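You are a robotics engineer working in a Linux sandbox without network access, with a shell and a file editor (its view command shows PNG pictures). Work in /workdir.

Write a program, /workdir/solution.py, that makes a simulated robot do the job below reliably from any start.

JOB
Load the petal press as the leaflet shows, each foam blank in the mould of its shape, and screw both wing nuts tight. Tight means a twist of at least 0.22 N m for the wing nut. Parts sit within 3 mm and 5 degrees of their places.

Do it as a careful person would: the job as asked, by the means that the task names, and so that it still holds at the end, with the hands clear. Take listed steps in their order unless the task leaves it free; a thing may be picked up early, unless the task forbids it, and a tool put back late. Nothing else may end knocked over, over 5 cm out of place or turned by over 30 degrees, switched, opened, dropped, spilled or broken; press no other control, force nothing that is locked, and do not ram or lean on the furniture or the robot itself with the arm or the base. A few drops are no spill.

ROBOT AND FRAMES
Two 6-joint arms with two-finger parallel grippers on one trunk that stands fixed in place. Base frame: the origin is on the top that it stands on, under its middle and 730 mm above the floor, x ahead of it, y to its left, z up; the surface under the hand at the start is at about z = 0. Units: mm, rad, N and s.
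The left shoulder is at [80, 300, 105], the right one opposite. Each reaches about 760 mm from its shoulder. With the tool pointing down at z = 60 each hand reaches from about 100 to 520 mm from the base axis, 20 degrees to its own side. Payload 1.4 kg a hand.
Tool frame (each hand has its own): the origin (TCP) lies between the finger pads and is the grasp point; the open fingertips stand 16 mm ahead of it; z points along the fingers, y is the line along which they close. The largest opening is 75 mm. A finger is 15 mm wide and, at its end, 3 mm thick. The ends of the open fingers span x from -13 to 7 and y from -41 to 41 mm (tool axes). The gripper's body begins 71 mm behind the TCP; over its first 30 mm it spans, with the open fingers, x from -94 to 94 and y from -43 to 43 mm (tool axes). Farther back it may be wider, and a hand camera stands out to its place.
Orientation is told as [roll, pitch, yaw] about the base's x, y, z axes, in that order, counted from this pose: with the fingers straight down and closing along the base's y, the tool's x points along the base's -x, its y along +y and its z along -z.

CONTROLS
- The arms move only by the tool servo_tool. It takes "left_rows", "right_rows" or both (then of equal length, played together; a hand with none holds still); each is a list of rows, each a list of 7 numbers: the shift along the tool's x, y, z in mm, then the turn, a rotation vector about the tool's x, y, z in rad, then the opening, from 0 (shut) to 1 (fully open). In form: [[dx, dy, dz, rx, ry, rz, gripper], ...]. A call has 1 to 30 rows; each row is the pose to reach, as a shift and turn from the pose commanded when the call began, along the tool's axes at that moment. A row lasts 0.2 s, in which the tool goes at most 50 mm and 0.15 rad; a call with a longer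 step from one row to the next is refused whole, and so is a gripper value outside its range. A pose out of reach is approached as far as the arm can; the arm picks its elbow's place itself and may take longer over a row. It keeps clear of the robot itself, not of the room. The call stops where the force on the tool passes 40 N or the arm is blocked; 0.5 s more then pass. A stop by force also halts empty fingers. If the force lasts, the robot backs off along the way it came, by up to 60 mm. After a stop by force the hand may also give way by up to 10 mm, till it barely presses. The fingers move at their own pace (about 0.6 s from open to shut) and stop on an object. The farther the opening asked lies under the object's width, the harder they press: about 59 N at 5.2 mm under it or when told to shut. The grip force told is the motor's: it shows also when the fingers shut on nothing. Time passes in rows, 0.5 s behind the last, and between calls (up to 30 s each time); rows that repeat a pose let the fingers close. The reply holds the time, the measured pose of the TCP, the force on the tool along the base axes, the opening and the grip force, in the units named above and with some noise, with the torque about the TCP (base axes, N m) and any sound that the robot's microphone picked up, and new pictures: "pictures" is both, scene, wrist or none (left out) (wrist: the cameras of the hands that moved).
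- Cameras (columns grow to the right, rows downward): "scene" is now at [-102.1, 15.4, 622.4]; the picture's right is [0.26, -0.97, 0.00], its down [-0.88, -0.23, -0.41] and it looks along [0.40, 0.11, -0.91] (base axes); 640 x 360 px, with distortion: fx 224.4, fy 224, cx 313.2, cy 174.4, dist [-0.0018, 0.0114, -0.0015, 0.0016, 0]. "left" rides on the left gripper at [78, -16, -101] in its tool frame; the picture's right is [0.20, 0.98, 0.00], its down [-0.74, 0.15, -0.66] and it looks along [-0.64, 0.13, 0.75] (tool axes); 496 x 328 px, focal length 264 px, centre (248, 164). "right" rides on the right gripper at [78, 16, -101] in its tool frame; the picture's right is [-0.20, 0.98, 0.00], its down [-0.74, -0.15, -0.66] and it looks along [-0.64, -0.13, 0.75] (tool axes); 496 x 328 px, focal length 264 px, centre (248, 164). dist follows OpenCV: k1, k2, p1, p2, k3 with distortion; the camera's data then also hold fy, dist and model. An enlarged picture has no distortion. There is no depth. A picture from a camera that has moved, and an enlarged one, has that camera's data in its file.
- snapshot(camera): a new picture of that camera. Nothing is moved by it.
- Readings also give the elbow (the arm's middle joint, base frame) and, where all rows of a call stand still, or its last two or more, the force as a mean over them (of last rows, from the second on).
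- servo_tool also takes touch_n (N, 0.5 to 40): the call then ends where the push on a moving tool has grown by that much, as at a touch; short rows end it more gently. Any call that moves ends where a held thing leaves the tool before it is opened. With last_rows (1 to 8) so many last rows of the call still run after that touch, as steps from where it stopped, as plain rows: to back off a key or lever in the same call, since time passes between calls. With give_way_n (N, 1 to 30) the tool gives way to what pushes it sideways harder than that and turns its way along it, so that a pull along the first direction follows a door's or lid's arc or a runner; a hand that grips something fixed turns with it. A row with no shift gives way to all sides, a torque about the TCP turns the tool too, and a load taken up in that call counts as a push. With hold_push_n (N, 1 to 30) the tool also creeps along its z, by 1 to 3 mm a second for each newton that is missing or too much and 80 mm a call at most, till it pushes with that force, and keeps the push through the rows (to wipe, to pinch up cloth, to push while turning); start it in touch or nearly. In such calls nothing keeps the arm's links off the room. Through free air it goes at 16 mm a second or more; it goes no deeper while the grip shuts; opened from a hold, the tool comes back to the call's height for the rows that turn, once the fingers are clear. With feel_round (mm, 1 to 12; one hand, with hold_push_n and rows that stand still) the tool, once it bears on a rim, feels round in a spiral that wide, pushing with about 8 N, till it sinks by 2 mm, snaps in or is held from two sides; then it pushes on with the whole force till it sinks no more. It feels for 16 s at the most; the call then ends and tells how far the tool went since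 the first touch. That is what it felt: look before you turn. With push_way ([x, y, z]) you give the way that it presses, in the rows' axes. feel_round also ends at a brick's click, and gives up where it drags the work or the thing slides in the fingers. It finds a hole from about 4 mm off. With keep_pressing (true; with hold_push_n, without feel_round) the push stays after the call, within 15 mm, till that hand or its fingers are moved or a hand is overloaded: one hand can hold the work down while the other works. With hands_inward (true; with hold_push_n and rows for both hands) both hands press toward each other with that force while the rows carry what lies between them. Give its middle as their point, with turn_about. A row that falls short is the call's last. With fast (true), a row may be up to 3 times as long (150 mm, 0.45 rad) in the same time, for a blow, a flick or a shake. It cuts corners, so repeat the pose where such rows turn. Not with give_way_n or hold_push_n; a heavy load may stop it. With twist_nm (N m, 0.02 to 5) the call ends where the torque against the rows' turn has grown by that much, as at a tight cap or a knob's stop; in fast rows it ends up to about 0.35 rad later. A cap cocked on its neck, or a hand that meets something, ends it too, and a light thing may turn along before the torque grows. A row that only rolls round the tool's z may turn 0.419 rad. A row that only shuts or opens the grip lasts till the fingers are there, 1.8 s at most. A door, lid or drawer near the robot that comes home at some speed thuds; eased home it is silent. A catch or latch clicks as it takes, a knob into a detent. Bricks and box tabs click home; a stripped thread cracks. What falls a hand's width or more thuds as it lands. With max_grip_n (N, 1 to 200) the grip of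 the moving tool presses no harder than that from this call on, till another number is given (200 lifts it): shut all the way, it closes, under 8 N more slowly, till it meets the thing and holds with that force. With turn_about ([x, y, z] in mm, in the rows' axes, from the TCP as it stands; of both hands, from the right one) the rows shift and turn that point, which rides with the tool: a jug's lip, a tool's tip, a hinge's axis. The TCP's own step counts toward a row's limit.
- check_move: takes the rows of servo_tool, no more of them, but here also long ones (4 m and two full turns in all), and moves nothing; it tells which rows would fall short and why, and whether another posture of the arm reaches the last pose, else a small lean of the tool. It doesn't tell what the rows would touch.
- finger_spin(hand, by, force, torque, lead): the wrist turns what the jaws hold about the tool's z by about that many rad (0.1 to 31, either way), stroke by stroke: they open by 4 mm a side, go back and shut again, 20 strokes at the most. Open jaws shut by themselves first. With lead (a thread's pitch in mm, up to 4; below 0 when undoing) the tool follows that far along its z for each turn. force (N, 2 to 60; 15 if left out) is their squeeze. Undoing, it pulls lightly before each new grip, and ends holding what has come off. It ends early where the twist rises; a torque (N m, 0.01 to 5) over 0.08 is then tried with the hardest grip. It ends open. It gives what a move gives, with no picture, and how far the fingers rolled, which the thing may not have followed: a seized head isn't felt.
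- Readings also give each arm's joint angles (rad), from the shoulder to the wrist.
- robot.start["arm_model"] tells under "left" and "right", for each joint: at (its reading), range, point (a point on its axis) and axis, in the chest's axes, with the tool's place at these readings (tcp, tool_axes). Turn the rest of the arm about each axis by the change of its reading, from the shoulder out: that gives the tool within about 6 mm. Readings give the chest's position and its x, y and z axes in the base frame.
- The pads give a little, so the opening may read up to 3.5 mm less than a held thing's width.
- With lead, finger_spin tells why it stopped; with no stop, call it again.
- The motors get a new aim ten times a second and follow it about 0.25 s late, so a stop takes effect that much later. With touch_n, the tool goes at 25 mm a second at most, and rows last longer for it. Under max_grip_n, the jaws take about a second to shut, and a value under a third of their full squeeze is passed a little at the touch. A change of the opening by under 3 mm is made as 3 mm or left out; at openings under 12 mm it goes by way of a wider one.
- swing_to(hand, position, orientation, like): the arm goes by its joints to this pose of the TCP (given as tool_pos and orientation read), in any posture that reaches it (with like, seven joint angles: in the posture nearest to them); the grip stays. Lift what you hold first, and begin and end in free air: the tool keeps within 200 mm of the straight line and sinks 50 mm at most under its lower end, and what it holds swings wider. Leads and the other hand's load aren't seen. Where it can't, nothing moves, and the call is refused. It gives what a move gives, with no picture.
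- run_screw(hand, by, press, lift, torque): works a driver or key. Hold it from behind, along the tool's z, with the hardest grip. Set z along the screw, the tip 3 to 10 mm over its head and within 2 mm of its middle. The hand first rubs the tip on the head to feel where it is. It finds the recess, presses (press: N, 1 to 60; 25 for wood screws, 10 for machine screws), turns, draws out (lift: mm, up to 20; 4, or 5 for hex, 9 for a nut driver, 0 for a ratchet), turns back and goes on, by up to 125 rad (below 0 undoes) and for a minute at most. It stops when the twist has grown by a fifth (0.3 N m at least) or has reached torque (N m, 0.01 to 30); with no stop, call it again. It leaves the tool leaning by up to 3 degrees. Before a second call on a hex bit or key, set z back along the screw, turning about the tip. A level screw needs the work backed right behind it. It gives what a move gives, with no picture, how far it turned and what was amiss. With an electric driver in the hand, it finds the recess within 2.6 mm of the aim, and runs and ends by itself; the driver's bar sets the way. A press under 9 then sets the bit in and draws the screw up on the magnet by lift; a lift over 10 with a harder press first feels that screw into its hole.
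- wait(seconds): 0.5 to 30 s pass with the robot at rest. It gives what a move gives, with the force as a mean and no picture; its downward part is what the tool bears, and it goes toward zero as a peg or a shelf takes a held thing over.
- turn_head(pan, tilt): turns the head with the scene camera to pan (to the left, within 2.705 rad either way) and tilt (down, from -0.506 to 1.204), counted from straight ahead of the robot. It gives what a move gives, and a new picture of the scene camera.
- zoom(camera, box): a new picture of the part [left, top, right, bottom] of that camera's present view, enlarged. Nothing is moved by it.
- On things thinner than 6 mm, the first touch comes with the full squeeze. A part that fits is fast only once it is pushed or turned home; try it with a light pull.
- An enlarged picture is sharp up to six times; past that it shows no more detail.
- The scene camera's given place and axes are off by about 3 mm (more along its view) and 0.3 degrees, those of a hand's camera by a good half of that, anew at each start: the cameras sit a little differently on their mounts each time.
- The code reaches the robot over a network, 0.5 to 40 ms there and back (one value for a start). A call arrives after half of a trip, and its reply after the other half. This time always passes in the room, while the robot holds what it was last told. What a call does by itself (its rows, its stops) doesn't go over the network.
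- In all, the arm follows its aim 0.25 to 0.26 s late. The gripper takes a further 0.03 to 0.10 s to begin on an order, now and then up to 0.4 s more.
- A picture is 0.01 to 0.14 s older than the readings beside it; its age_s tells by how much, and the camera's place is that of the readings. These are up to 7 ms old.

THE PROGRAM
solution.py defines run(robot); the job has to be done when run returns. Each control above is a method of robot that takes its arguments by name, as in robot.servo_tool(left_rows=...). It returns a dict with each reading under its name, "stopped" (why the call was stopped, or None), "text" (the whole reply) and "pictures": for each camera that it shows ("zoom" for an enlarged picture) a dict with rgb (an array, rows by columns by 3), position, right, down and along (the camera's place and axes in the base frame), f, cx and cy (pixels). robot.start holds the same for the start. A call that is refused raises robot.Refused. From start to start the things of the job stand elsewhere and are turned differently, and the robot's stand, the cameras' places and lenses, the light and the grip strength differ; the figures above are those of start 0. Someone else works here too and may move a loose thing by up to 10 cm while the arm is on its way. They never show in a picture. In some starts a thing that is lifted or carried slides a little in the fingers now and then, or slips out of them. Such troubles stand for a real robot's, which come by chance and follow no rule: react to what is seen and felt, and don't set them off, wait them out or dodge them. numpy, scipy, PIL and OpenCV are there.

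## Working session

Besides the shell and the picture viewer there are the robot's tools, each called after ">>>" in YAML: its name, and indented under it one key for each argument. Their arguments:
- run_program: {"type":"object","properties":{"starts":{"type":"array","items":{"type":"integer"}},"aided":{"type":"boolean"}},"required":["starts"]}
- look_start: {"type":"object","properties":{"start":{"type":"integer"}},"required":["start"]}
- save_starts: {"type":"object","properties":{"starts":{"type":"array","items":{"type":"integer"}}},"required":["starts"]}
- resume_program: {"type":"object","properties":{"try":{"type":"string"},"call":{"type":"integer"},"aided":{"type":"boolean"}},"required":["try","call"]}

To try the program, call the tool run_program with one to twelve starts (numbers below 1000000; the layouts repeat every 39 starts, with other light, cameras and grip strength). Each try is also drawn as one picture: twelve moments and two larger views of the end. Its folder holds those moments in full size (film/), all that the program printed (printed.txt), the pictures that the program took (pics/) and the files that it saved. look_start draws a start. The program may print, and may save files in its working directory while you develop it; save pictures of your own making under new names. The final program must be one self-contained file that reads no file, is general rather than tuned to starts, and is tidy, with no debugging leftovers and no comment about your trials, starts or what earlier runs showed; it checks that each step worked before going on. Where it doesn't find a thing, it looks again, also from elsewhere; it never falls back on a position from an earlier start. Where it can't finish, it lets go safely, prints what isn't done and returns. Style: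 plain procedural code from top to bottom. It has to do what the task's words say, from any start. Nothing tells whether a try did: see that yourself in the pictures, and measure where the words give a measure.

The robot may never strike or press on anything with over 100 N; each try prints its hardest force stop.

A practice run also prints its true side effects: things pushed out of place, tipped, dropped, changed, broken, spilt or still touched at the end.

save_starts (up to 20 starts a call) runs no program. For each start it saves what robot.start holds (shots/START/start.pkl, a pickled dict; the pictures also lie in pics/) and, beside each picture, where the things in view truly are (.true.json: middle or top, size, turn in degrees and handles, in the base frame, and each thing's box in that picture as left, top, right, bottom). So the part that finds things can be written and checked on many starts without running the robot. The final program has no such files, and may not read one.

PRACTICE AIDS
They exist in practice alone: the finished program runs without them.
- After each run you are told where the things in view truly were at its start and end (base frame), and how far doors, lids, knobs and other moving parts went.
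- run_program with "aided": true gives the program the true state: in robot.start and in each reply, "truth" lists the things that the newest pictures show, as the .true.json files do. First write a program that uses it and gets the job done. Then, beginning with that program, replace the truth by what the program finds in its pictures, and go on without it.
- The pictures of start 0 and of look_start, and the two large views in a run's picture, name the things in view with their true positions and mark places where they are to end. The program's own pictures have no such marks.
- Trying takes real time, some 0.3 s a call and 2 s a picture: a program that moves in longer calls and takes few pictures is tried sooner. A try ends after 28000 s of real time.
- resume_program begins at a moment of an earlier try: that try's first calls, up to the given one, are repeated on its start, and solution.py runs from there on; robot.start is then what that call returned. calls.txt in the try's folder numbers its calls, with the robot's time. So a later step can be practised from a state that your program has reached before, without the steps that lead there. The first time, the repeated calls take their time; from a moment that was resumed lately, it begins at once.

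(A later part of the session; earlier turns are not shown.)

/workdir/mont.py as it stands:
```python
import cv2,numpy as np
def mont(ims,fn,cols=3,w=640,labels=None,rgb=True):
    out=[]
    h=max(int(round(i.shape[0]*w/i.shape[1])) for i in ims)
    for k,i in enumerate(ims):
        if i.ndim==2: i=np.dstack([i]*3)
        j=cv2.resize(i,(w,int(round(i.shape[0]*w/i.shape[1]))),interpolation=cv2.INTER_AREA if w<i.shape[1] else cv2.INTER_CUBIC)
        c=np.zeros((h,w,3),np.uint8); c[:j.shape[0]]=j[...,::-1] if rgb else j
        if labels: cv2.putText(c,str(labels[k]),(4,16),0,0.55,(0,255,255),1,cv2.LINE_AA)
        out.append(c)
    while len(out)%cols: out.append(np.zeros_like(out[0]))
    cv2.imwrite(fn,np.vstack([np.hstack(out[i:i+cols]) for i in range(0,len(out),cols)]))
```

```bash
cd /workdir && cat src/8_job.py src/9_run.py
```

```text
# ---------------------------------------------------------------- loading the press

def in_press(name):
    """A thing's pose in the frame of the press's base."""
    return inv(thing_pose("base")) @ thing_pose(name)


def doubt_between(name, target, reach):
    """How uncertain it is where a thing stands over a target, at this distance from its middle."""
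    J = pose_jacobian(lambda x: inv(thing_pose(target, x)) @ thing_pose(name, x), name, target)
    return np.sqrt(np.diag(J @ S.P @ J.T) @ (1, 1, 0, 0, 0, reach ** 2))


def look_at_press(hand, name, *others):
    """Measures the held thing and the press in one picture, and a plate, which hides much, by the head too."""
    loosen(name, spread(0.3, 0.1, 0.3, 0.2, 0.5, 0.2))
    view = snapshot(hand)
    if not observe(view, name) and not look_at_load(hand, name):
        raise Setback(f"the {name} doesn't show in the fingers")
    seen = [observe(view, each) for each in ("base", *others)]
    if False in seen and True not in seen:
        find_press(hand)
        raise Setback("the press isn't where it was")
    if kind_of(name) == "plate":
        view = zoom("scene", apply(thing_pose(name), SHAPES[name].points * (1.1, 1.5, -3)))
        observe(view, name, 0.65)
        observe(view, "base", 0.65)
    print("   doubt", doubt_between(name, "base", 70)); show_rel(name, "base")  #D


def find_press(hand):
    """Looks for the press round where it was, with this hand's camera and then with the head's."""
    loosen("base", spread(30, 30, 0, 0, 0, 5))
    if look(hand, "base"):
        return True
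    loosen("base", spread(40, 40, 0, 0, 0, 5))
    for each in HANDS:
        park(each)
    return observe(zoom("scene", apply(thing_pose("base"), SHAPES["base"].points * (2, 3, 1))), "base")


def hold_over(hand, name, target, seat, drop, reach):
    """Brings a held thing to where sinking by drop will bring it to its seat on the target.
    reach is how far from the thing's middle its fit matters."""
    tolerance = spread(0.5, 0.5, 2 if drop else 1.2, 1.5, 1.5, min(0.5 / reach / DEG, 8))
    for _ in range(4):
        point = held_pose(name)[:3, 3]
        goal = pose((0, 0, drop) - sinking_drift(hand, point, drop)) @ thing_pose(target) @ seat @ inv(held_pose(name))
        align(hand, goal, point, tolerance)
        look_at_press(hand, name, *{target} - {"base"})
        off = between(thing_pose(target) @ seat, thing_pose(name))
        off[:3] += (thing_pose(target) @ seat)[:3, :3].T @ sinking_drift(hand, point, off[2] if drop else 0)
        print("   off", fmt(off))  #D
        if norm(off[:2]) + reach * abs(off[5]) < 0.85 and off[2] > -1.2:
            break


def bring_to_press(hand, name, seat):
    """Carries a thing to a little above the studs, beside its seat where it would hide them."""
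    top = shift(z=STUD_TOP - seat[2, 3]) @ seat
    aside = np.array([0, -3 * MOUNT[hand][1, 3], 0]) * (kind_of(name) == "plate")
    approach(hand, shift(z=4) @ thing_pose("base") @ top @ inv(held_pose(name)), 18, aside, -1.3 * aside)
    look_at_press(hand, name)
    return top


def slide_on(hand, name, seat):
    """Threads a held thing on the studs and lowers it to its seat, given in the base's frame."""
    top, plate = bring_to_press(hand, name, seat), kind_of(name) == "plate"
    for attempt in range(5):
        straight(hand, shift(z=10) @ thing_pose("base") @ top @ inv(held_pose(name)), 20, hold=0)
        straight(hand, shift(z=5) @ thing_pose("base") @ top @ inv(held_pose(name)))
        hold_over(hand, name, "base", top, 5, STUD_X if plate else 1)
        sink(hand, in_press(name)[2, 3] - STUD_TOP + (10 if plate else 8))
        loosen(name, spread(1, 0.2, 1, 0.5, 3, 0.3))
        loosen("base", spread(0.3, 0.3, 0, 0, 0, 0.2))
        look_at_press(hand, name)
        show_rel(name, "base")  #D
        if apply(in_press(name), np.array([(-STUD_X, 0, 0), (STUD_X, 0, 0)]) * plate)[:, 2].max() < STUD_TOP - 3:
            break
    else:
        raise Setback(f"the {name} won't go on the studs")
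    goal = thing_pose("base") @ seat @ inv(held_pose(name))
    if in_press(name)[2, 3] > seat[2, 3] + 12:
        straight(hand, shift(z=6) @ goal, 10, learn=False)
    straight(hand, shift(z=-1.5) @ goal, 4, learn=False)
    show_rel(name, "base")  #D
    release(hand, name, "base")
    loosen("base", spread(2, 2, 0, 0, 0, 1))


def lay_in(hand, name, mould, seat):
    """Lets a held blank down into the mould's hollow, with the fingertips kept out of it."""
    bring_to_press(hand, name, seat)
    over = turn(z=np.pi * (np.cos(heading(inv(in_press(mould)) @ seat)) < 0)) @ shift(z=PLATE_H)
    approach(hand, thing_pose(mould) @ over @ inv(held_pose(name)), 30)
    look_at_press(hand, name, mould)
    tips = apply(inv(held_pose(name)), [(-5, 0, FINGERTIP), (6, 0, FINGERTIP)])[:, 2].min()
    over = over @ shift(z=1.8 - min(tips, 0))
    straight(hand, shift(z=2) @ thing_pose(mould) @ over @ inv(held_pose(name)), 8)
    hold_over(hand, name, mould, over, 0, 0.6 * BLANKS[name][0])
    show_rel(name, mould)  #D
    release(hand, name, "base")
    if S.arms[hand].opening < open_width(name) - 4:  # the fingers are caught in the hollow
        set_grip(hand, grip_width(name) - 4, 3)
        rise(hand, 8, 4)
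        set_grip(hand, open_width(name), 3)


def second_looks(hand, seat):
    """Pictures of a seat in the press: from where the hand is, and then from elsewhere."""
    yield snapshot(hand)
    for q in viewpoints(hand, (thing_pose("base") @ seat)[:3, 3], 210)[::-5][:2]:
        travel(hand, q, hold=3)
        yield snapshot(hand)


def is_seated(hand, name, seat):
    """Whether a thing shows on the studs at its seat."""
    for view in second_looks(hand, seat):
        set_thing(name, seat, spread(0.7, 0.7, 3, 1, 1, 10 if kind_of(name) == "nut" else 0.5), "base")
        if observe(view, "base") is False:
            find_press(hand)
        elif observe(view, name) and (show_rel(name, "base") or True) and norm(between(seat, in_press(name))[:3]) < 4:
            seat = shift(*seat[:3, 3]) @ turn(z=heading(in_press(name)))
            set_thing(name, seat, spread(0.6, 0.6, 0.5, 0.1, 0.1, 3 if kind_of(name) == "nut" else 0.5), "base")
            return True
    return False


def blank_shows(view, name, mould, margin):
    """Points of the mould's top, in its frame, on a ring that far outside the blank's place, and their colours."""
    a, b, power = BLANKS[name]
    ring = np.c_[oval(a + margin, b + margin, power, 80), np.full(80, PLATE_H)]
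    points = apply(inv(eye_pose(view)) @ thing_pose(mould), ring)
    shown = in_picture(view, project(view, points))
    for body, T in blockers_for(view, mould):
        shown &= ~hidden(body, inv(T)[:3, 3], apply(inv(T), points), 1.5)
    return ring[shown], tones(sample(blurred(view, 0.5), project(view, points)))[shown, :2]


def overhang(hand, name, mould):
    """The points round the mould's hollow at which the blank lies on the rim; None if it isn't in the mould."""
    S.things.pop(name, None)
    for view in second_looks(hand, in_press(mould)):
        observe(view, "base")
        if not observe(view, mould):
            continue
        (_, inner), (ring, rim_colours), (_, outer) = (blank_shows(view, name, mould, margin) for margin in (-9, 2.5, 7))
        if min(len(inner), len(ring), len(outer)) > 55:
            contrast = np.median(inner, axis=0) - np.median(outer, axis=0)
            share = (rim_colours - np.median(outer, axis=0)) @ contrast / norm(contrast) ** 2
            print("   overhang", len(ring), contrast, np.sort(share)[::-1][:12], ring[share > 0.5].mean(axis=0) if (share > 0.5).any() else "")  #D
            debug_fit(view, name, SHAPES[mould], inv(eye_pose(view)) @ thing_pose(mould), NO_FIT, 0)  #D
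            return ring[share > 0.5] if norm(contrast) > 0.4 else None
    return None


def is_laid_in(hand, name, mould):
    """Whether a blank lies in the mould's hollow."""
    points = overhang(hand, name, mould)
    if points is not None:
        set_thing(name, in_press(mould) @ shift(z=PLATE_H - HOLLOW), spread(0.6, 0.6, 0.5, 0.1, 0.1, 1), "base")
    return points is not None


def load(name, seat, mould=None):
    """Fetches a thing, puts it in the press and looks whether it is there."""
    base, kind = thing_pose("base"), kind_of(name)
    seats = [base @ seat @ turn(z=yaw * DEG) for yaw in range(0, 180, 15 if kind == "nut" else 180)]
    over_studs = STUD_TOP + 8 - seat[2, 3]
    hand, place = fetch(name, seats, (6, 30) if mould else (6 * (kind == "washer"), over_studs / 2, over_studs))
    seat = inv(base) @ place
    try:
        lay_in(hand, name, mould, seat) if mould else slide_on(hand, name, seat)
    except Slip as slip:
        print("! slip", slip)  #D
        pass  # it may have fallen into place
    rise(hand, 30 if mould else max(STUD_TOP + 10 - seat[2, 3], 30))
    if not (is_laid_in(hand, name, mould) if mould else is_seated(hand, name, seat)):
        S.things.pop(name, None)
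        raise Setback(f"the {name} isn't in its place")


# ---------------------------------------------------------------- screwing a nut down

FORK_GAP, FORK_PLAY, FORK_LIFT = 23, 40 * DEG, 22  # the fingers stand on both sides of the hub and push the wings


def fork_frame(fork):
    """The tool's axes at the nut's middle, leaning outward, before the roll."""
    centre = apply(thing_pose(fork.nut), (0, 0, 12))
    return pose(centre, (0, 0, np.arctan2(*(centre - ARM_FOOT[fork.hand])[1::-1]))) @ turn(y=-fork.lean) @ DOWN


def fork_pose(fork, roll, lift=0):
    return shift(z=lift) @ fork_frame(fork) @ turn(z=roll) @ turn(y=-fork.dip) @ shift(4, 0, 8 - FINGERTIP)


def fork_roll(fork, across):
    """The roll at which the fingers stand apart along this direction."""
    x, y = np.linalg.solve(fork_frame(fork)[:2, :2], across[:2])
    return np.arctan2(-x, y)


def plan_fork(name):
    """The hand that can best turn a nut, how it leans, how it dips its camera, and its first and last roll."""
    best, fork = np.inf, None
    for hand, lean, dip, span, middle in product(HANDS, range(-10, 31, 5), (0, 8, 16), (208, 196), (0, -4, 4, -8, 8)):
        cost = abs(lean) / 5 + dip / 8 + (208 - span) / 4
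        option = SimpleNamespace(nut=name, hand=hand, lean=lean * DEG, dip=dip * DEG,
                                 first=(middle - span / 2) * DEG, last=(middle + span / 2) * DEG)
        rolls = np.linspace(option.first, option.last, 9)
        cost += strain(hand, [fork_pose(option, roll, lift) for lift in (FORK_LIFT, -7) for roll in rolls], FORK_GAP, []) if cost < best else 0
        if cost < best:
            best, fork = cost, option
    print("   fork", round(best, 1), fork and (fork.hand, np.array([fork.lean, fork.dip, fork.first, fork.last]) / DEG))  #D
    if fork is None:
        raise Setback(f"the {name} is out of reach")
    return fork


def press_home(fork):
    """Turns on in small steps and measures the twist. True once it is well above what counts as tight."""
    hand, first = fork.hand, fork_roll(fork, tool_pose(fork.hand)[:3, 1])
    for roll in np.arange(first + 3 * DEG, min(first + 35 * DEG, fork.last + 6 * DEG), 1.5 * DEG):
        if not drive(hand, [joints_for(hand, fork_pose(fork, roll))], hold=3, learn=False):
            return False
        print(f"   twist {roll / DEG:.0f} {forces(hand)}")  #D
        if S.reply[hand + "_wrist_torque"][2] > 2.1 * TIGHT and S.reply[hand + "_gripper_force"] > 5:
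            return True
    return False


def screw(name):
    """Runs a nut down in half turns, lifting the fork over its wings to go back, and makes it tight."""
    fork = plan_fork(name)
    hand = fork.hand
    S.arms[hand].grip = FORK_GAP / FULL_OPENING

    def sweep(start, end, lift, step, **options):
        rolls = np.linspace(start, end, 2 + int(abs(end - start) / step))
        return drive(hand, [joints_for(hand, fork_pose(fork, roll, lift)) for roll in rolls], 1, **options)

    for stroke in range(24):
        earliest = fork.first - 30 * DEG
        wings = (fork_roll(fork, thing_pose(name)[:3, 0]) - earliest) % np.pi + earliest
        start = max(wings, fork.first)
        if stroke == 0:
            travel(hand, joints_for(hand, fork_pose(fork, start, FORK_LIFT)))
            look(hand, name, "base")
        else:
            sweep(fork_roll(fork, tool_pose(hand)[:3, 1]), start, FORK_LIFT, 0.135)
        straight(hand, fork_pose(fork, start), 8, learn=False)
        tight = not sweep(start, fork.last, 0, 0.09, twist_nm=0.2) and press_home(fork)
        end = fork_roll(fork, tool_pose(hand)[:3, 1])
        sweep(end, end - 20 * DEG, 0, 0.12)
        straight(hand, fork_pose(fork, end - 20 * DEG, FORK_LIFT), 12, learn=False)
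        turned = max(end - FORK_PLAY - wings, 0)
        turn_anchor(name, turn(z=-turned))
        S.things[name].anchor = shift(z=-PITCH * turned / (2 * np.pi)) @ S.things[name].anchor
        loosen(name, spread(0.2, 0.2, 0.3, 0.3, 0.3, 10))
        loosen("base", spread(0.3, 0.3, 0, 0, 0, 0.2))
        if not look(hand, name, "base"):
            loosen(name, spread(1, 1, 2, 0, 0, 45))
            look(hand, name)
        print(f"   stroke {stroke} wings {wings / DEG:.0f} end {end / DEG:.0f} z {in_press(name)[2, 3]:.1f} tight {tight}")  #D
        if tight:
            return
    raise Setback(f"the {name} doesn't get tight")




# ---------------------------------------------------------------- the job

def begin(robot):
    """Finds the kit and learns the errors of both arms."""
    S.robot, S.reply = robot, robot.start
    start_arms()
    start_filter()
    S.lenses = {hand: as_view(hand, robot.start["pictures"][hand]) for hand in HANDS}
    S.lenses["scene"] = as_view("scene", take_reply(robot.turn_head(pan=0.15, tilt=1.05))["pictures"]["scene"])
    first = next(maps_from_everywhere())[0]
    for name in SHAPES:
        recognise(first, "scene", name)
    note_surroundings(first)
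    for hand in HANDS:
        persist(calibrate, "base", hand)
    find(*(name for name in SHAPES if name not in S.things))


def steps():
    """The leaflet's steps: each thing with its seat in the base's frame and, for a blank, its mould."""
    level = BASE_H
    for colour, blank in LAYERS:
        yield colour + " mould", shift(z=level), None
        yield blank, shift(z=level + PLATE_H), colour + " mould"
        yield colour + " cover", shift(z=level + PLATE_H), None
        level += 2 * PLATE_H
    yield "bar", shift(z=level), None
    far = max((-STUD_X, STUD_X), key=lambda x: norm(apply(thing_pose("base"), (x, 0, 0)) - ARM_FOOT["left"]))
    for kind, height in (("washer", level + BAR_H), ("nut", THREAD_TOP)):
        yield kind + " 1", shift(far, 0, height), None
        yield kind + " 2", shift(-far, 0, height), None


def persist(step, name, *details):
    """Does a step with a thing, beginning it again after each setback."""
    for tries_left in range(7, -1, -1):
        try:
            if name not in S.things and not find(name):
                raise Setback(f"the {name} isn't to be found")
            return step(name, *details)
        except Setback as setback:
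            print("! setback:", setback)  #D
            if not tries_left:
                raise


def let_go(hand):
    """Lays down what a hand is holding, at the first free place that it can reach, and takes the hand away."""
    name = carried(hand)
    if name:
        world, way = obstacles(ignored=name), present_way(name)
        lying = shift(z=HUB_R) @ frame((0, 0, 0), *(DOWN @ held_pose(name))[:3, :3].T)
        places = (best_way(name, T @ lying if on_ends(way.grasp) else T, [way], world) for T, _ in free_places(name, world))
        place = next((same for cost, _, same in places if np.isfinite(cost)), None)
        if place is not None:
            put_down(hand, name, place)
    park(hand)


def run(robot):
    undone = ["the " + name + (" screwed tight" if kind_of(name) == "nut" else " in the press") for name in SHAPES]
    undone = {name: words for name, words in zip(SHAPES, undone) if name != "base"}
    try:
        begin(robot)
        for name, seat, mould in steps():
            checkpoint(name.replace(" ", "_"))  #D
            print("STEP", name)  #D
            persist(load, name, seat, mould)
            if kind_of(name) == "nut":
                persist(screw, name)
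            del undone[name]
    except (Setback, robot.Refused) as trouble:
        print("Giving up:", trouble)
    for hand in HANDS:
        try:
            let_go(hand)
        except (Setback, robot.Refused) as trouble:
            print(f"The {hand} hand may not be clear:", trouble)
    print("Not done: " + ", ".join(undone.values()) if undone else "The press is loaded and both wing nuts are tight.")
```

```bash
cd /workdir && cat dev/r0.py dev/debug.py dev/e20.py dev/resume.sh dev/sub.py dev/pr.sh build.sh
```

```text
def checkpoint(tag):
    state = {k: v for k, v in vars(S).items() if k not in ("robot",)}
    state["reply"] = {k: v for k, v in S.reply.items() if k != "pictures"}
    pickle.dump((state, vars(DBG)), open(f"{tag}.pkl", "wb"))
    print("CHECKPOINT", tag, "time", S.reply["time_s"], "call", getattr(S.robot, "count", 0))


class Counter:
    def __init__(self, robot, count=0):
        self._r, self.count, self.Refused, self.start = robot, count, robot.Refused, robot.start
    def __getattr__(self, name):
        f = getattr(self._r, name)
        def call(**k):
            self.count += 1
            r = f(**k)
            for line in r["text"].split("\n"):
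                if "sound" in line or "heard" in line: print("   SOUND", line)
            if name == "snapshot":
                for t in r.get("truth") or []:
                    key = (t["name"], tuple(t["centre"]), t["yaw"], t["tilt"])
                    if key not in DBG.truth and DBG.truth.get("on"): print("   TRUTH", *key)
                    DBG.truth[key] = 1
            return r
        return call


real_run, real_begin = run, begin


def begin(robot):
    real_begin(robot)
    DBG.truth["on"] = 1
    for hand in HANDS: show_state(hand)


def run(robot):
    try:
        real_run(Counter(robot))
    except Exception as e:
        import traceback
        print(traceback.format_exc())
        print("! CRASH", traceback.extract_tb(e.__traceback__)[-1][1:3], repr(e)[:150])


# ================================================================ development helpers
import pickle, time
np.set_printoptions(precision=2, suppress=True, linewidth=200)
DBG = SimpleNamespace(n=0, save=True, truth={})


def fmt(d):
    return np.r_[d[:3], d[3:] / DEG]


def debug_fit(view, name, body, Z, found, chi):
    DBG.n += 1
    ok = hasattr(found, "d")
    print(f"   fit#{DBG.n} {view.camera} {name}: " + (f"q={found.quality:.2f} n={found.count} chi={chi:.1f} d={fmt(found.d)}" if ok else "not in view"))
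    if not DBG.save:
        return
    im = cv2.resize(view.rgb, None, fx=2, fy=2, interpolation=cv2.INTER_CUBIC)
    bl = blockers_for(view, name)
    for T, col in ((Z, (255, 0, 255)),) + (((nudge(Z, found.d), (0, 255, 0)),) if ok else ()):
        E, _ = visible_edges(view, body, T, bl)
        for u, v in project(view, apply(T, E[:, :3])) * 2:
            im[int(v) - 1:int(v) + 1, int(u) - 1:int(u) + 1] = col
    cv2.imwrite(f"fit{DBG.n:03d}_{name.replace(' ', '_')}.jpg", im[..., ::-1], [1, 85])


def dev_start(robot):
    S.robot, S.reply = robot, robot.start
    start_arms()
    start_filter()
    S.lenses = {c: as_view(c, robot.start["pictures"][c]) for c in robot.start["pictures"]}


def truth_things(robot, noise=1.0):
    """Things from the practice truth, as a survey would give them."""
    rng = np.random.default_rng(0)
    seen = {}
    for t in DBG.all_truth:
        seen[(t["name"], tuple(t["centre"]))] = t
    L = list(seen.values())
    def of(n, key): return sorted([t for t in L if t["name"] == n], key=key)
    named = {"base": of("press base", lambda t: 0)[0], "bar": of("clamp bar", lambda t: 0)[0]}
    for n in BLANKS:
        if of(n + " blank", lambda t: 0): named[n] = of(n + " blank", lambda t: 0)[0]
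    named.update(zip(("teal mould", "blue mould", "orange mould"), of("petal mould", lambda t: t["centre"][0])))
    named.update(zip(("teal cover", "orange cover", "blue cover"), of("mould cover", lambda t: t["centre"][0])))
    named.update(zip(("washer 1", "washer 2"), of("washer", lambda t: -t["centre"][1])))
    named.update(zip(("nut 1", "nut 2"), of("wing nut", lambda t: -t["centre"][1])))
    DBG.named = named
    for n, t in named.items():
        T = pose(t["centre"], (0, 0, t["yaw"] * DEG))
        sig = spread(2, 2, 2, 4, 4, 2)
        if n.startswith("nut"):
            T = T @ turn(x=np.pi / 2) @ shift(z=-11) @ turn(z=np.pi / 2); sig = spread(2, 2, 2, 5, 3, 12)
        else:
            T = T @ shift(z=-t["size"][2] / 2)
        if n == "base": sig = spread(2, 2, 0.2, 0.05, 0.05, 1)
        set_thing(n, T, sig)


def gather_truth(reply):
    DBG.all_truth = getattr(DBG, "all_truth", []) + list(reply.get("truth") or [])


def show_truth(reply, *words):
    for t in reply.get("truth") or []:
        if any(w in t["name"] for w in words):
            print("   TRUTH", {k: v for k, v in t.items() if k not in ("box", "size")})


def show_state(hand):
    sd = np.sqrt(np.diag(S.P))
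    for key in (hand + " zeros", hand + " sag"):
        print("  ", key, S.x[S.slot[key]] / DEG, "+-", sd[S.slot[key]] / DEG)
    print("   foot", S.x[S.slot[hand + " foot"]], "+-", sd[S.slot[hand + " foot"]])
    for key in (hand + " mount", "scene"):
        print("  ", key, fmt(S.x[S.slot[key]]), "+-", fmt(sd[S.slot[key]]))


def show_thing(name):
    T = thing_pose(name); sd = np.sqrt(np.diag(S.P))[S.slot[name]]
    print("   THING", name, T[:3, 3], "yaw", round(heading(T) / DEG, 1), "z-axis", T[:3, 2], "+-", fmt(sd))


import builtins
LOG = open("log.txt", "w") if __name__ != "offline" else None


def print(*a):
    if LOG is None:
        return builtins.print(*a)
    builtins.print(*a, file=LOG, flush=True)
    if a and isinstance(a[0], str) and a[0].startswith(("!", "Giving", "Not done", "The ")):
        builtins.print(*a)


def show_rel(a, b):
    D = inv(thing_pose(b)) @ thing_pose(a)
    if D[0, 0] < 0: D = D @ turn(z=np.pi)
    print(f"   REL {a} on {b}", fmt(between(pose(), D)))


def dev_setup(robot, hands=("left",)):
    dev_start(robot)
    gather_truth(robot.start)
    for hand in HANDS:
        travel(hand, PARKED)
    r = take_reply(robot.turn_head(pan=0.15, tilt=1.05))
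    gather_truth(r)
    S.lenses["scene"] = as_view("scene", r["pictures"]["scene"])
    truth_things(robot)
    for n in S.things:
        observe(zoom("scene", apply(thing_pose(n), SHAPES[n].points)), n)


def checkpoint(tag):
    state = {k: v for k, v in vars(S).items() if k not in ("robot",)}
    def plain(v):
        if isinstance(v, SimpleNamespace): return v
        return v
    state["reply"] = {k: v for k, v in S.reply.items() if k != "pictures"}
    pickle.dump((state, vars(DBG)), open(f"{tag}.pkl", "wb"))
    print("CHECKPOINT", tag, "time", S.reply["time_s"])


def restore(robot, path):
    state, dbg = pickle.load(open(path, "rb"))
    vars(S).update(state); vars(DBG).update(dbg); S.robot = robot


def forces(hand="left"):
    r = S.reply
    return f"t={r['time_s']:.0f} F={np.array(r[hand + '_contact_force'])} M={np.array(r[hand + '_wrist_torque'])} w={r[hand + '_width']} g={r[hand + '_gripper_force']}"


real_steps = steps


def steps():
    return [s for s in real_steps() if s[0].startswith("nut")]


def screw(name):
    pass
#!/bin/bash
# dev/resume.sh RUNPREFIX STEP [LASTSTEP] -> builds a solution that resumes at a checkpoint; prints try and call
cd /workdir
d=$(ls -d runs/$1* | head -1); tag=${2// /_}
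call=$(grep "CHECKPOINT $tag " $d/log.txt | head -1 | awk '{print $NF}')
cat > /tmp/resume.py <<P


real_steps = steps


def begin(robot):
    restore(robot, "/workdir/$d/$tag.pkl")
    robot.count = $call


def steps():
    names = [s[0] for s in real_steps()]
    return list(real_steps())[names.index("$2"):names.index("${3:-nut 2}") + 1]
P
./build.sh dev/r0.py /tmp/resume.py $4
echo "try=$d call=$call"
def sub(p,a,b,n=1):
    p='/workdir/'+p; s=open(p).read(); assert a in s,(p,a); open(p,'w').write(s.replace(a,b) if n==0 else s.replace(a,b,n))
def redef(p,name,new):
    """replace a top-level function"""
    import re
    p='/workdir/'+p; s=open(p).read(); m=re.search(r'^def '+name+r'\(.*?(?=^\S|\Z)',s.replace('\n\n\n','\n\n\n'),re.S|re.M)
    i=s.index('\ndef '+name+'(')+1; j=s.index('\n\n\n',i)
    open(p,'w').write(s[:i]+new.strip('\n')+s[j:])
#!/bin/bash
# print filtered log.txt of runs matching prefix
for d in /workdir/runs/$1*; do echo "== $d"; grep -E "${2:-.}" $d/log.txt | cut -c1-${3:-170}; done
#!/bin/bash
# ./build.sh            -> final solution (debug lines stripped)
# ./build.sh dev/x.py   -> development build
cd /workdir
if [ -z "$1" ]; then cat src/[1-9]*.py | grep -v '#D$' > solution.py
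else cat src/[1-9]*.py dev/debug.py "$@" > solution.py; fi
python3 dev/lint.py; wc -l solution.py
```

```bash
cd /workdir && cp -r src bak/src_0440 && ls runs | tail -12 && ls runs/042_start43 | grep -v '^fit' | head -40 && sed -n '/STEP nut 1/,$p' runs/042_start43/log.txt | grep -v '^     try' | grep -v twist | cut -c1-170 | head -120
```

```text
039_start4
039_start7
040_start4
040_start6
040_start7
041_start39
041_start41
041_start42
041_start43
042_start41
042_start43
043_start43
bar.pkl
blue_cover.pkl
blue_mould.pkl
calls.txt
film
film.png
leaf.pkl
lily.pkl
log.txt
nut_1.pkl
nut_2.pkl
orange_cover.pkl
orange_mould.pkl
pics
printed.txt
solution.py
teal_cover.pkl
teal_mould.pkl
tulip.pkl
washer_1.pkl
washer_2.pkl
STEP nut 1
   plan nut 1: 8 ways from 0.7, direct inf, relay inf
   way right [ 11.25  -2.39  -6.5   63.18 -78.03 -78.03]
   travel left legs=1 checks=1 margin=-0 least 14 ends 14 30
   travel right legs=1 checks=1 margin=-0 least 30 ends 30 30
   fit#235 right nut 1: q=0.65 n=137 chi=0.3 d=[ 0.73  0.59 -0.87 -0.1   0.05 -0.31]
   fit#236 right nut 1: q=0.59 n=136 chi=0.3 d=[ 0.09 -0.24 -0.22  0.07 -0.02  0.05]
   fit#237 right nut 1: q=0.57 n=135 chi=1.4 d=[ 0.2  -0.31 -0.46  0.01 -0.03  0.08]
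   align 5 [-0.71  3.01  0.47  0.12 -0.18  0.41]
   gripped nut 1: 13.7 of 39.2, 26.8 N
   TRUTH wing nut (211.0, 20.0, 38.0) 104.0 94
   fit#238 right nut 1: q=0.35 n=106 chi=0.0 d=[ 1.15 -2.79  0.8  -0.02  0.87 -0.15]
   TRUTH wing nut (211.0, 20.0, 39.0) 104.0 94
   fit#239 right nut 1: q=0.48 n=91 chi=0.0 d=[-1.05 -0.29  3.38  1.22 12.3  -3.58]
   held [-1.49  2.63  0.18 -0.17 -0.18 -0.15]
   plan nut 1: 8 ways from 0.7, direct inf, relay inf
   meeting 5.424539206133714 (array([218.99, -80.98, 163.22]), array([0.41, 0.56, 0.72]), array([  1.77,   0.  , -23.81,  -0.  , -12.  ,  -0.  ]))
   travel right legs=1 checks=1 margin=-0 least 26 ends 24 30
   TRUTH wing nut (211.0, -72.0, 173.0) 157.0 46
   fit#240 right nut 1: q=0.77 n=102 chi=21.1 d=[ 0.7   1.09  0.89 14.06  2.32  1.18]
   travel left legs=1 checks=1 margin=-0 least 21 ends 30 21
   TRUTH wing nut (211.0, -72.0, 172.0) 156.0 46
   fit#241 left nut 1: q=0.76 n=121 chi=1.1 d=[-2.07 -0.72  0.77 -0.33  1.05 -0.25]
   fit#242 left nut 1: q=0.79 n=123 chi=1.0 d=[-0.32 -0.09  0.99 -0.43  0.7  -0.01]
   fit#243 left nut 1: q=0.76 n=122 chi=2.5 d=[-0.15 -1.11  0.73 -0.42  0.24 -0.04]
   align 2 [ 0.22  0.14 -0.15  1.18  0.02  0.14]
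   gripped nut 1: 38.5 of 39.2, 27.3 N
   travel right legs=2 checks=5 margin=-0 least 25 ends 22 30
   fit#244 left nut 1: q=0.84 n=125 chi=1.3 d=[ 0.46 -0.47  1.17 -1.2   1.65 -0.12]
   held [-0.06 -0.66  0.82 -1.61  2.8  -0.3 ]
   plan nut 1: 8 ways from 0.7, direct 0.6, relay inf
   travel left legs=2 checks=7 margin=-0 least 22 ends 30 22
   TRUTH wing nut (330.0, 171.0, 150.0) -108.0 2
   fit#245 left nut 1: q=0.89 n=125 chi=0.1 d=[ 0.07  0.02  0.1  -0.14  0.3   0.21]
   fit#246 left base: q=0.83 n=41 chi=1.9 d=[ 0.56 -1.15 -0.03 -0.03 -0.03  0.17]
   doubt 1.5525303569453468
   REL nut 1 on base [-70.21   1.65 139.37  -0.24   0.12  14.53]
   align 2 [ 0.1  -0.17 -0.32  0.19  0.01 -1.63]
   TRUTH wing nut (331.0, 173.0, 134.0) -109.0 2
   fit#247 left nut 1: q=0.86 n=123 chi=0.0 d=[ 0.04  0.04  0.07 -0.04  0.17  0.07]
   fit left base: only 23
   doubt 1.5990062615443146
   REL nut 1 on base [-69.81   0.17 122.75  -0.23   0.06  13.44]
   off [-0.07  0.14  4.75 -0.22  0.09 -1.56]
   TRUTH wing nut (332.0, 173.0, 122.0) -109.0 2
   fit#248 left nut 1: q=0.85 n=123 chi=0.0 d=[ 0.08  0.01  0.09 -0.05  0.26  0.07]
   fit left base: only 20
   doubt 1.71243384044566
   REL nut 1 on base [-70.38  -0.03 111.26  -0.24  -2.    13.62]
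   REL nut 1 on base [-70.38  -0.03 111.26  -0.24  -2.    13.62]
   REL nut 1 on base [-70.54  -0.13 109.55  -0.23   0.09  14.42]
   TRUTH wing nut (332.0, 173.0, 120.0) -108.0 0
   fit left base: only 14
   fit#249 left nut 1: q=0.90 n=141 chi=0.1 d=[-0.27  0.01  0.53  0.01 -0.19  0.32]
   REL nut 1 on base [-70.02  -0.   109.81   0.04  -0.19  15.3 ]
   fork 1.2 ('left', array([  5.,   0., -96., 112.]))
   travel left legs=2 checks=3 margin=-0 least 18 ends 17 16
   fit#250 left nut 1: q=0.84 n=135 chi=0.3 d=[ 0.05 -0.41  0.3   0.01  0.02 -0.13]
   fit#251 left base: q=0.86 n=189 chi=1.5 d=[ 0.56 -0.58  0.05 -0.09 -0.03  0.11]
   TRUTH wing nut (332.0, 173.0, 119.0) 81.0 0
   fit#252 left nut 1: q=0.89 n=103 chi=0.6 d=[ 0.54 -0.38  0.47 -0.02 -0.09 -2.44]
   fit left base: only 18
   stroke 0 wings -97 end 111 z 108.9 tight False
   TRUTH wing nut (332.0, 173.0, 119.0) -99.0 0
   fit#253 left nut 1: q=0.87 n=103 chi=0.6 d=[-0.64 -0.2   0.23 -0.    0.04 -2.83]
   fit left base: only 17
   stroke 1 wings -106 end 111 z 108.3 tight False
   TRUTH wing nut (332.0, 173.0, 118.0) 81.0 0
   fit#254 left nut 1: q=0.91 n=103 chi=0.5 d=[ 0.3  -0.36  0.44 -0.02 -0.07 -2.72]
   fit left base: only 20
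   stroke 2 wings -106 end 111 z 107.9 tight False
   TRUTH wing nut (332.0, 173.0, 118.0) -99.0 0
   fit#255 left nut 1: q=0.87 n=100 chi=0.4 d=[-0.36 -0.36  0.12 -0.03  0.06 -2.54]
   fit left base: only 17
   stroke 3 wings -106 end 111 z 107.3 tight False
   TRUTH wing nut (332.0, 173.0, 117.0) 81.0 0
   fit#256 left nut 1: q=0.86 n=99 chi=0.1 d=[-0.06  0.06  0.2   0.03 -0.02 -2.94]
   fit left base: only 18
   stroke 4 wings -106 end 111 z 106.8 tight False
   TRUTH wing nut (332.0, 173.0, 116.0) -99.0 0
   fit#257 left nut 1: q=0.89 n=102 chi=0.2 d=[-0.16 -0.32  0.14 -0.    0.04 -2.53]
   fit left base: only 17
   stroke 5 wings -106 end 111 z 106.3 tight False
   TRUTH wing nut (332.0, 173.0, 116.0) 81.0 0
   fit#258 left nut 1: q=0.85 n=98 chi=0.3 d=[-0.08 -0.2   0.34  0.01 -0.03 -3.21]
   fit#259 left base: q=0.74 n=36 chi=0.0 d=[-0.15 -0.07 -0.01  0.    0.02 -0.05]
   stroke 6 wings -106 end 111 z 105.8 tight False
   TRUTH wing nut (332.0, 173.0, 115.0) -99.0 0
   fit#260 left nut 1: q=0.83 n=100 chi=0.1 d=[-0.1  -0.02  0.14 -0.05  0.05 -2.75]
   fit#261 left base: q=0.74 n=34 chi=0.0 d=[-0.01 -0.   -0.03  0.01  0.   -0.02]
   stroke 7 wings -106 end 111 z 105.3 tight False
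   TRUTH wing nut (332.0, 173.0, 114.0) 81.0 0
   fit#262 left nut 1: q=0.84 n=103 chi=0.2 d=[ 0.15 -0.1   0.28  0.01 -0.06 -2.85]
   fit#263 left base: q=0.75 n=36 chi=0.0 d=[-0.09  0.03 -0.01  0.01  0.01 -0.04]
   stroke 8 wings -106 end 111 z 104.8 tight False
   TRUTH wing nut (332.0, 173.0, 114.0) -99.0 0
   fit#264 left nut 1: q=0.79 n=97 chi=0.2 d=[ 0.05  0.21  0.24 -0.06  0.05 -3.13]
   fit#265 left base: q=0.76 n=40 chi=0.0 d=[-0.07 -0.01  0.01  0.    0.01 -0.02]
   stroke 9 wings -106 end 111 z 104.2 tight False
   TRUTH wing nut (332.0, 173.0, 113.0) 81.0 0
   fit#266 left nut 1: q=0.81 n=102 chi=0.1 d=[ 0.09 -0.05  0.24 -0.01  0.03 -2.79]
   fit#267 left base: q=0.73 n=39 chi=0.1 d=[-0.12  0.08  0.02 -0.    0.01 -0.04]
   stroke 10 wings -106 end 111 z 103.7 tight False
   TRUTH washer (332.0, 173.0, 101.0) -29.0 0
   TRUTH wing nut (332.0, 173.0, 113.0) -97.0 0
   fit#268 left nut 1: q=0.79 n=99 chi=0.1 d=[ 0.08  0.12  0.2  -0.03 -0.   -2.14]
   fit#269 left base: q=0.75 n=40 chi=0.0 d=[-0.01  0.07 -0.01  0.01 -0.01 -0.02]
   stroke 11 wings -106 end 111 z 103.2 tight False
   STOPPED stopped in row 19 (left hand): the torque grew by the amount asked; the commanded pose is now the measured one
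   STOPPED stopped in row 5 (left hand): the held thing left the tool; the commanded pose is now the measured one
   TRUTH clamp bar (274.0, 212.0, 93.0) 146.0 0
   TRUTH washer (332.0, 173.0, 100.0) -29.0 0
   TRUTH wing nut (332.0, 173.0, 112.0) 109.0 0
   fit#270 left nut 1: q=0.81 n=133 chi=0.2 d=[ 0.08  0.38 -0.11  0.14  0.12  1.93]
   fit#271 left base: q=0.91 n=50 chi=0.2 d=[-0.1   0.07 -0.12  0.06 -0.01 -0.1 ]
   stroke 12 wings -107 end 88 z 102.6 tight True
CHECKPOINT nut_2 time 973.8 call 602
STEP nut 2
   plan nut 2: 6 ways from 0.9, direct inf, relay inf
   way right [ 11.5    0.    -6.5  -69.28 -69.28  69.28]
```

```bash
cd /workdir && cat dev/e21.py; cat dev/fits.py; ls runs/043*/ | grep -v '^fit' | head -20
```

```text
def press_home(fork):
    hand, first = fork.hand, fork_roll(fork, tool_pose(fork.hand)[:3, 1])
    for roll in np.arange(first + 1.5 * DEG, min(first + 75 * DEG, fork.last + 12 * DEG), 2 * DEG):
        if not drive(hand, [joints_for(hand, fork_pose(fork, roll))], hold=3, learn=False):
            return False
        r = S.robot.snapshot(camera=hand)
        nut = min((t for t in r["truth"] if "nut" in t["name"]), key=lambda t: norm(np.array(t["centre"]) - thing_pose(fork.nut)[:3, 3]))
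        base = [t["yaw"] for t in r["truth"] if "base" in t["name"]]
        F, M = np.array(S.reply[hand + "_contact_force"]), np.array(S.reply[hand + "_wrist_torque"])
        T = tool_pose(hand)
        j6 = -(M + np.cross(0.044 * T[:3, 0], F)) @ T[:3, 2]
        print(f"   twist {roll / DEG:.0f} is {fork_roll(fork, T[:3, 1]) / DEG:.1f} {forces(hand)} j6 {j6:.2f} nut {nut['yaw']} {base}")
        DBG.peak = max(getattr(DBG, "peak", 0), M[2]); DBG.steps = getattr(DBG, "steps", 0) + 1
        if M[2] > 1.6 or "crack" in S.reply["text"] or DBG.steps > 60:
            DBG.steps = 0
            return True
    return False
import sys,glob,cv2
sys.path.insert(0,'/workdir')
from mont import mont
d=sorted(glob.glob(f'/workdir/runs/{sys.argv[1]}*'))[-1]
ids=[]
for a in sys.argv[2].split(','):
    ids+=list(range(int(a.split('-')[0]),int(a.split('-')[-1])+1))
fs=[f for i in ids for f in glob.glob(f'{d}/**/fit{i:03d}_*.jpg',recursive=True)]
cols=int(sys.argv[3]) if len(sys.argv)>3 else 3
mont([cv2.imread(f) for f in fs],'/workdir/pics/a.png',cols=cols,w=int(sys.argv[4]) if len(sys.argv)>4 else 1680//cols,labels=[f.split('/')[-1][3:-4] for f in fs],rgb=False)
calls.txt
film
film.png
log.txt
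nut_1.pkl
nut_2.pkl
pics
printed.txt
solution.py
```

```bash
cd /workdir && python3 dev/fits.py 042_start43 235-240 3 && grep twist runs/042_start43/log.txt | cut -c1-130 | head -24
```

```text
   twist 89 t=968 F=[-3.4  2.8 -0.4] M=[-0.16  0.05  0.35] w=23.9 g=6.8
   twist 90 t=969 F=[ 5.4 -2.8  2.4] M=[-0.11  0.29  0.49] w=24.1 g=7.7
   twist 29 t=1359 F=[ 0.9 -1.3  4.8] M=[-0.13 -0.07  0.39] w=25.5 g=23.2
   twist 31 t=1360 F=[ 1.9 -1.6  5.4] M=[-0.13 -0.03  0.44] w=25.6 g=23.5
   twist 32 t=1361 F=[2.2 0.8 3.2] M=[-0.21  0.01  0.46] w=25.7 g=24.8
   twist 34 t=1363 F=[ 4.4 -0.9  2.5] M=[-0.07  0.12  0.47] w=25.9 g=25.6
```

View /workdir/pics/a.png

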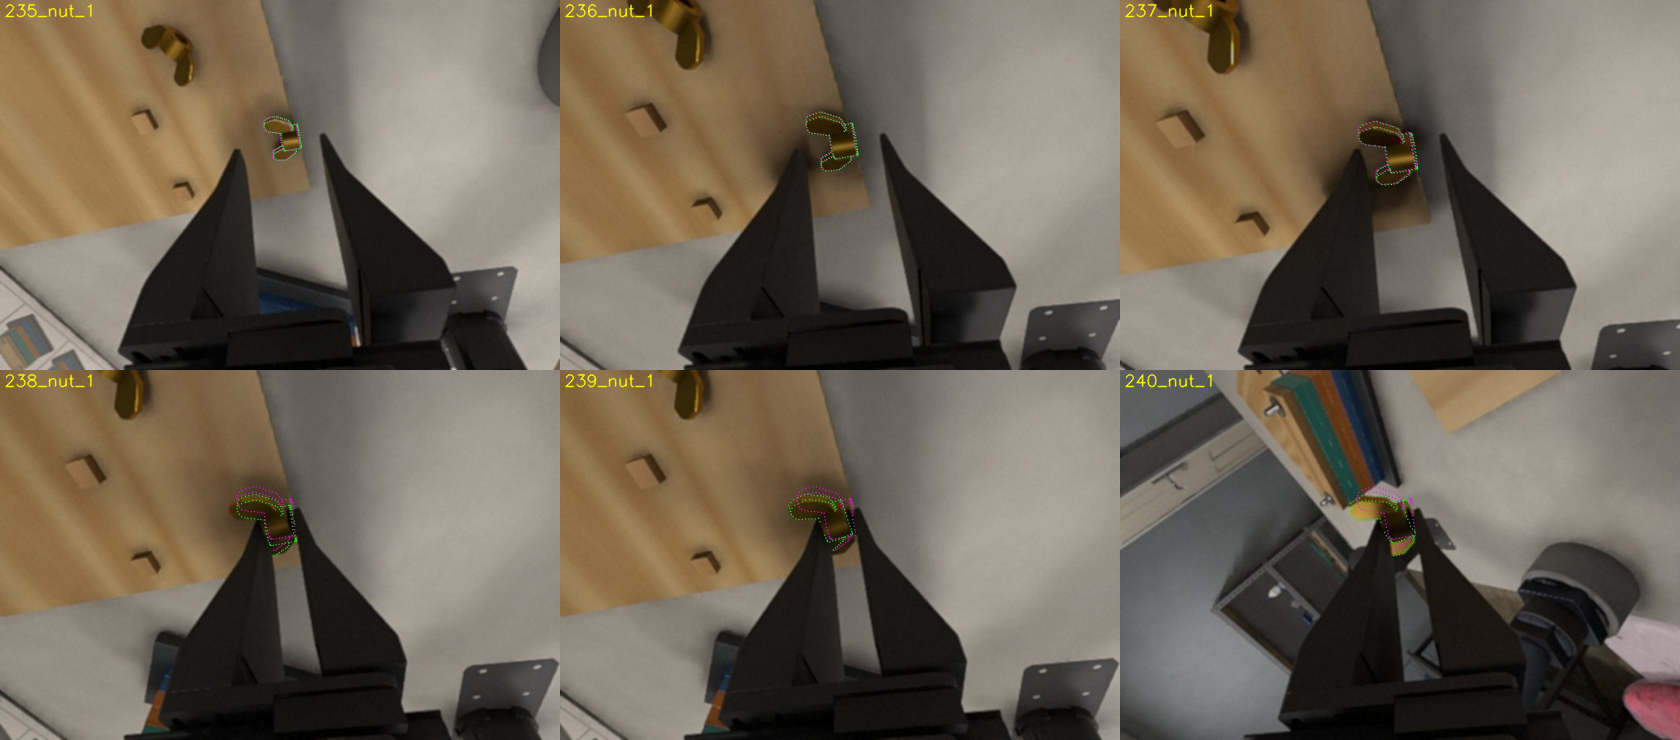

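```bash
cd /workdir && sed -n '/STEP nut 1/,$p' runs/042_start43/log.txt | grep -E '^     try|align' | head -8 | cut -c1-200; grep -h "   align" runs/042_start4*/log.txt runs/040*/log.txt | awk '{print $2}' | sort -n | uniq -c
```

```text
     try [-0.59  0.45  1.46 -0.3   0.2  -0.11] [-0.   -0.   -0.   -0.   -0.   -0.46] [-0.02  0.07  0.02  0.01  0.27 -0.29] [0.25 0.25 1.2  0.25 0.33 0.41]
     try [-1.25  0.49  0.87 -0.31  0.49  0.09] [-0.   -0.   -0.   -0.   -0.35 -0.09] [ 0.14 -0.16  0.15 -0.12 -0.01  0.02] [0.25 0.25 1.2  0.25 0.54 0.47]
     try [-2.    0.72  0.97 -0.23  0.46  0.2 ] [-0.   -0.    0.   -0.   -0.58 -0.11] [ 0.09  0.11 -0.15  0.17 -0.3  -0.01] [0.25 0.25 1.2  0.25 0.71 0.53]
     try [-2.09  0.88  1.08 -0.34  0.36  0.32] [-0.37 -0.   -0.   -0.11 -0.   -0.  ] [-0.03 -0.08  0.08 -0.13  0.29 -0.04] [0.45 0.25 1.2  0.24 0.71 0.53]
     try [-2.41  1.14  1.06 -0.22  0.45  0.35] [-0.43 -0.   -0.   -0.   -0.   -0.  ] [0.   0.01 0.04 0.03 0.18 0.12] [0.71 0.25 1.2  0.24 0.71 0.53]
     try [-3.09  1.1   0.87 -0.2   0.62  0.23] [-0.   -0.   -0.   -0.11 -0.96 -0.  ] [ 0.11 -0.02  0.02 -0.63 -0.8  -0.05] [0.71 0.25 1.2  0.24 0.71 0.53]
   align 5 [-0.71  3.01  0.47  0.12 -0.18  0.41]
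     try [-1.   -0.53  2.98  0.58  0.33 -0.11] [-0.    0.31 -0.    0.28  0.3   0.67] [-0.17  0.3   0.02  0.24  0.01  0.76] [0.25 0.44 0.17 0.58 0.61 0.34]
     30 1
     15 2
     15 3
      5 4
     14 5
      1 6
      1 7
      1 10
      2 13
```

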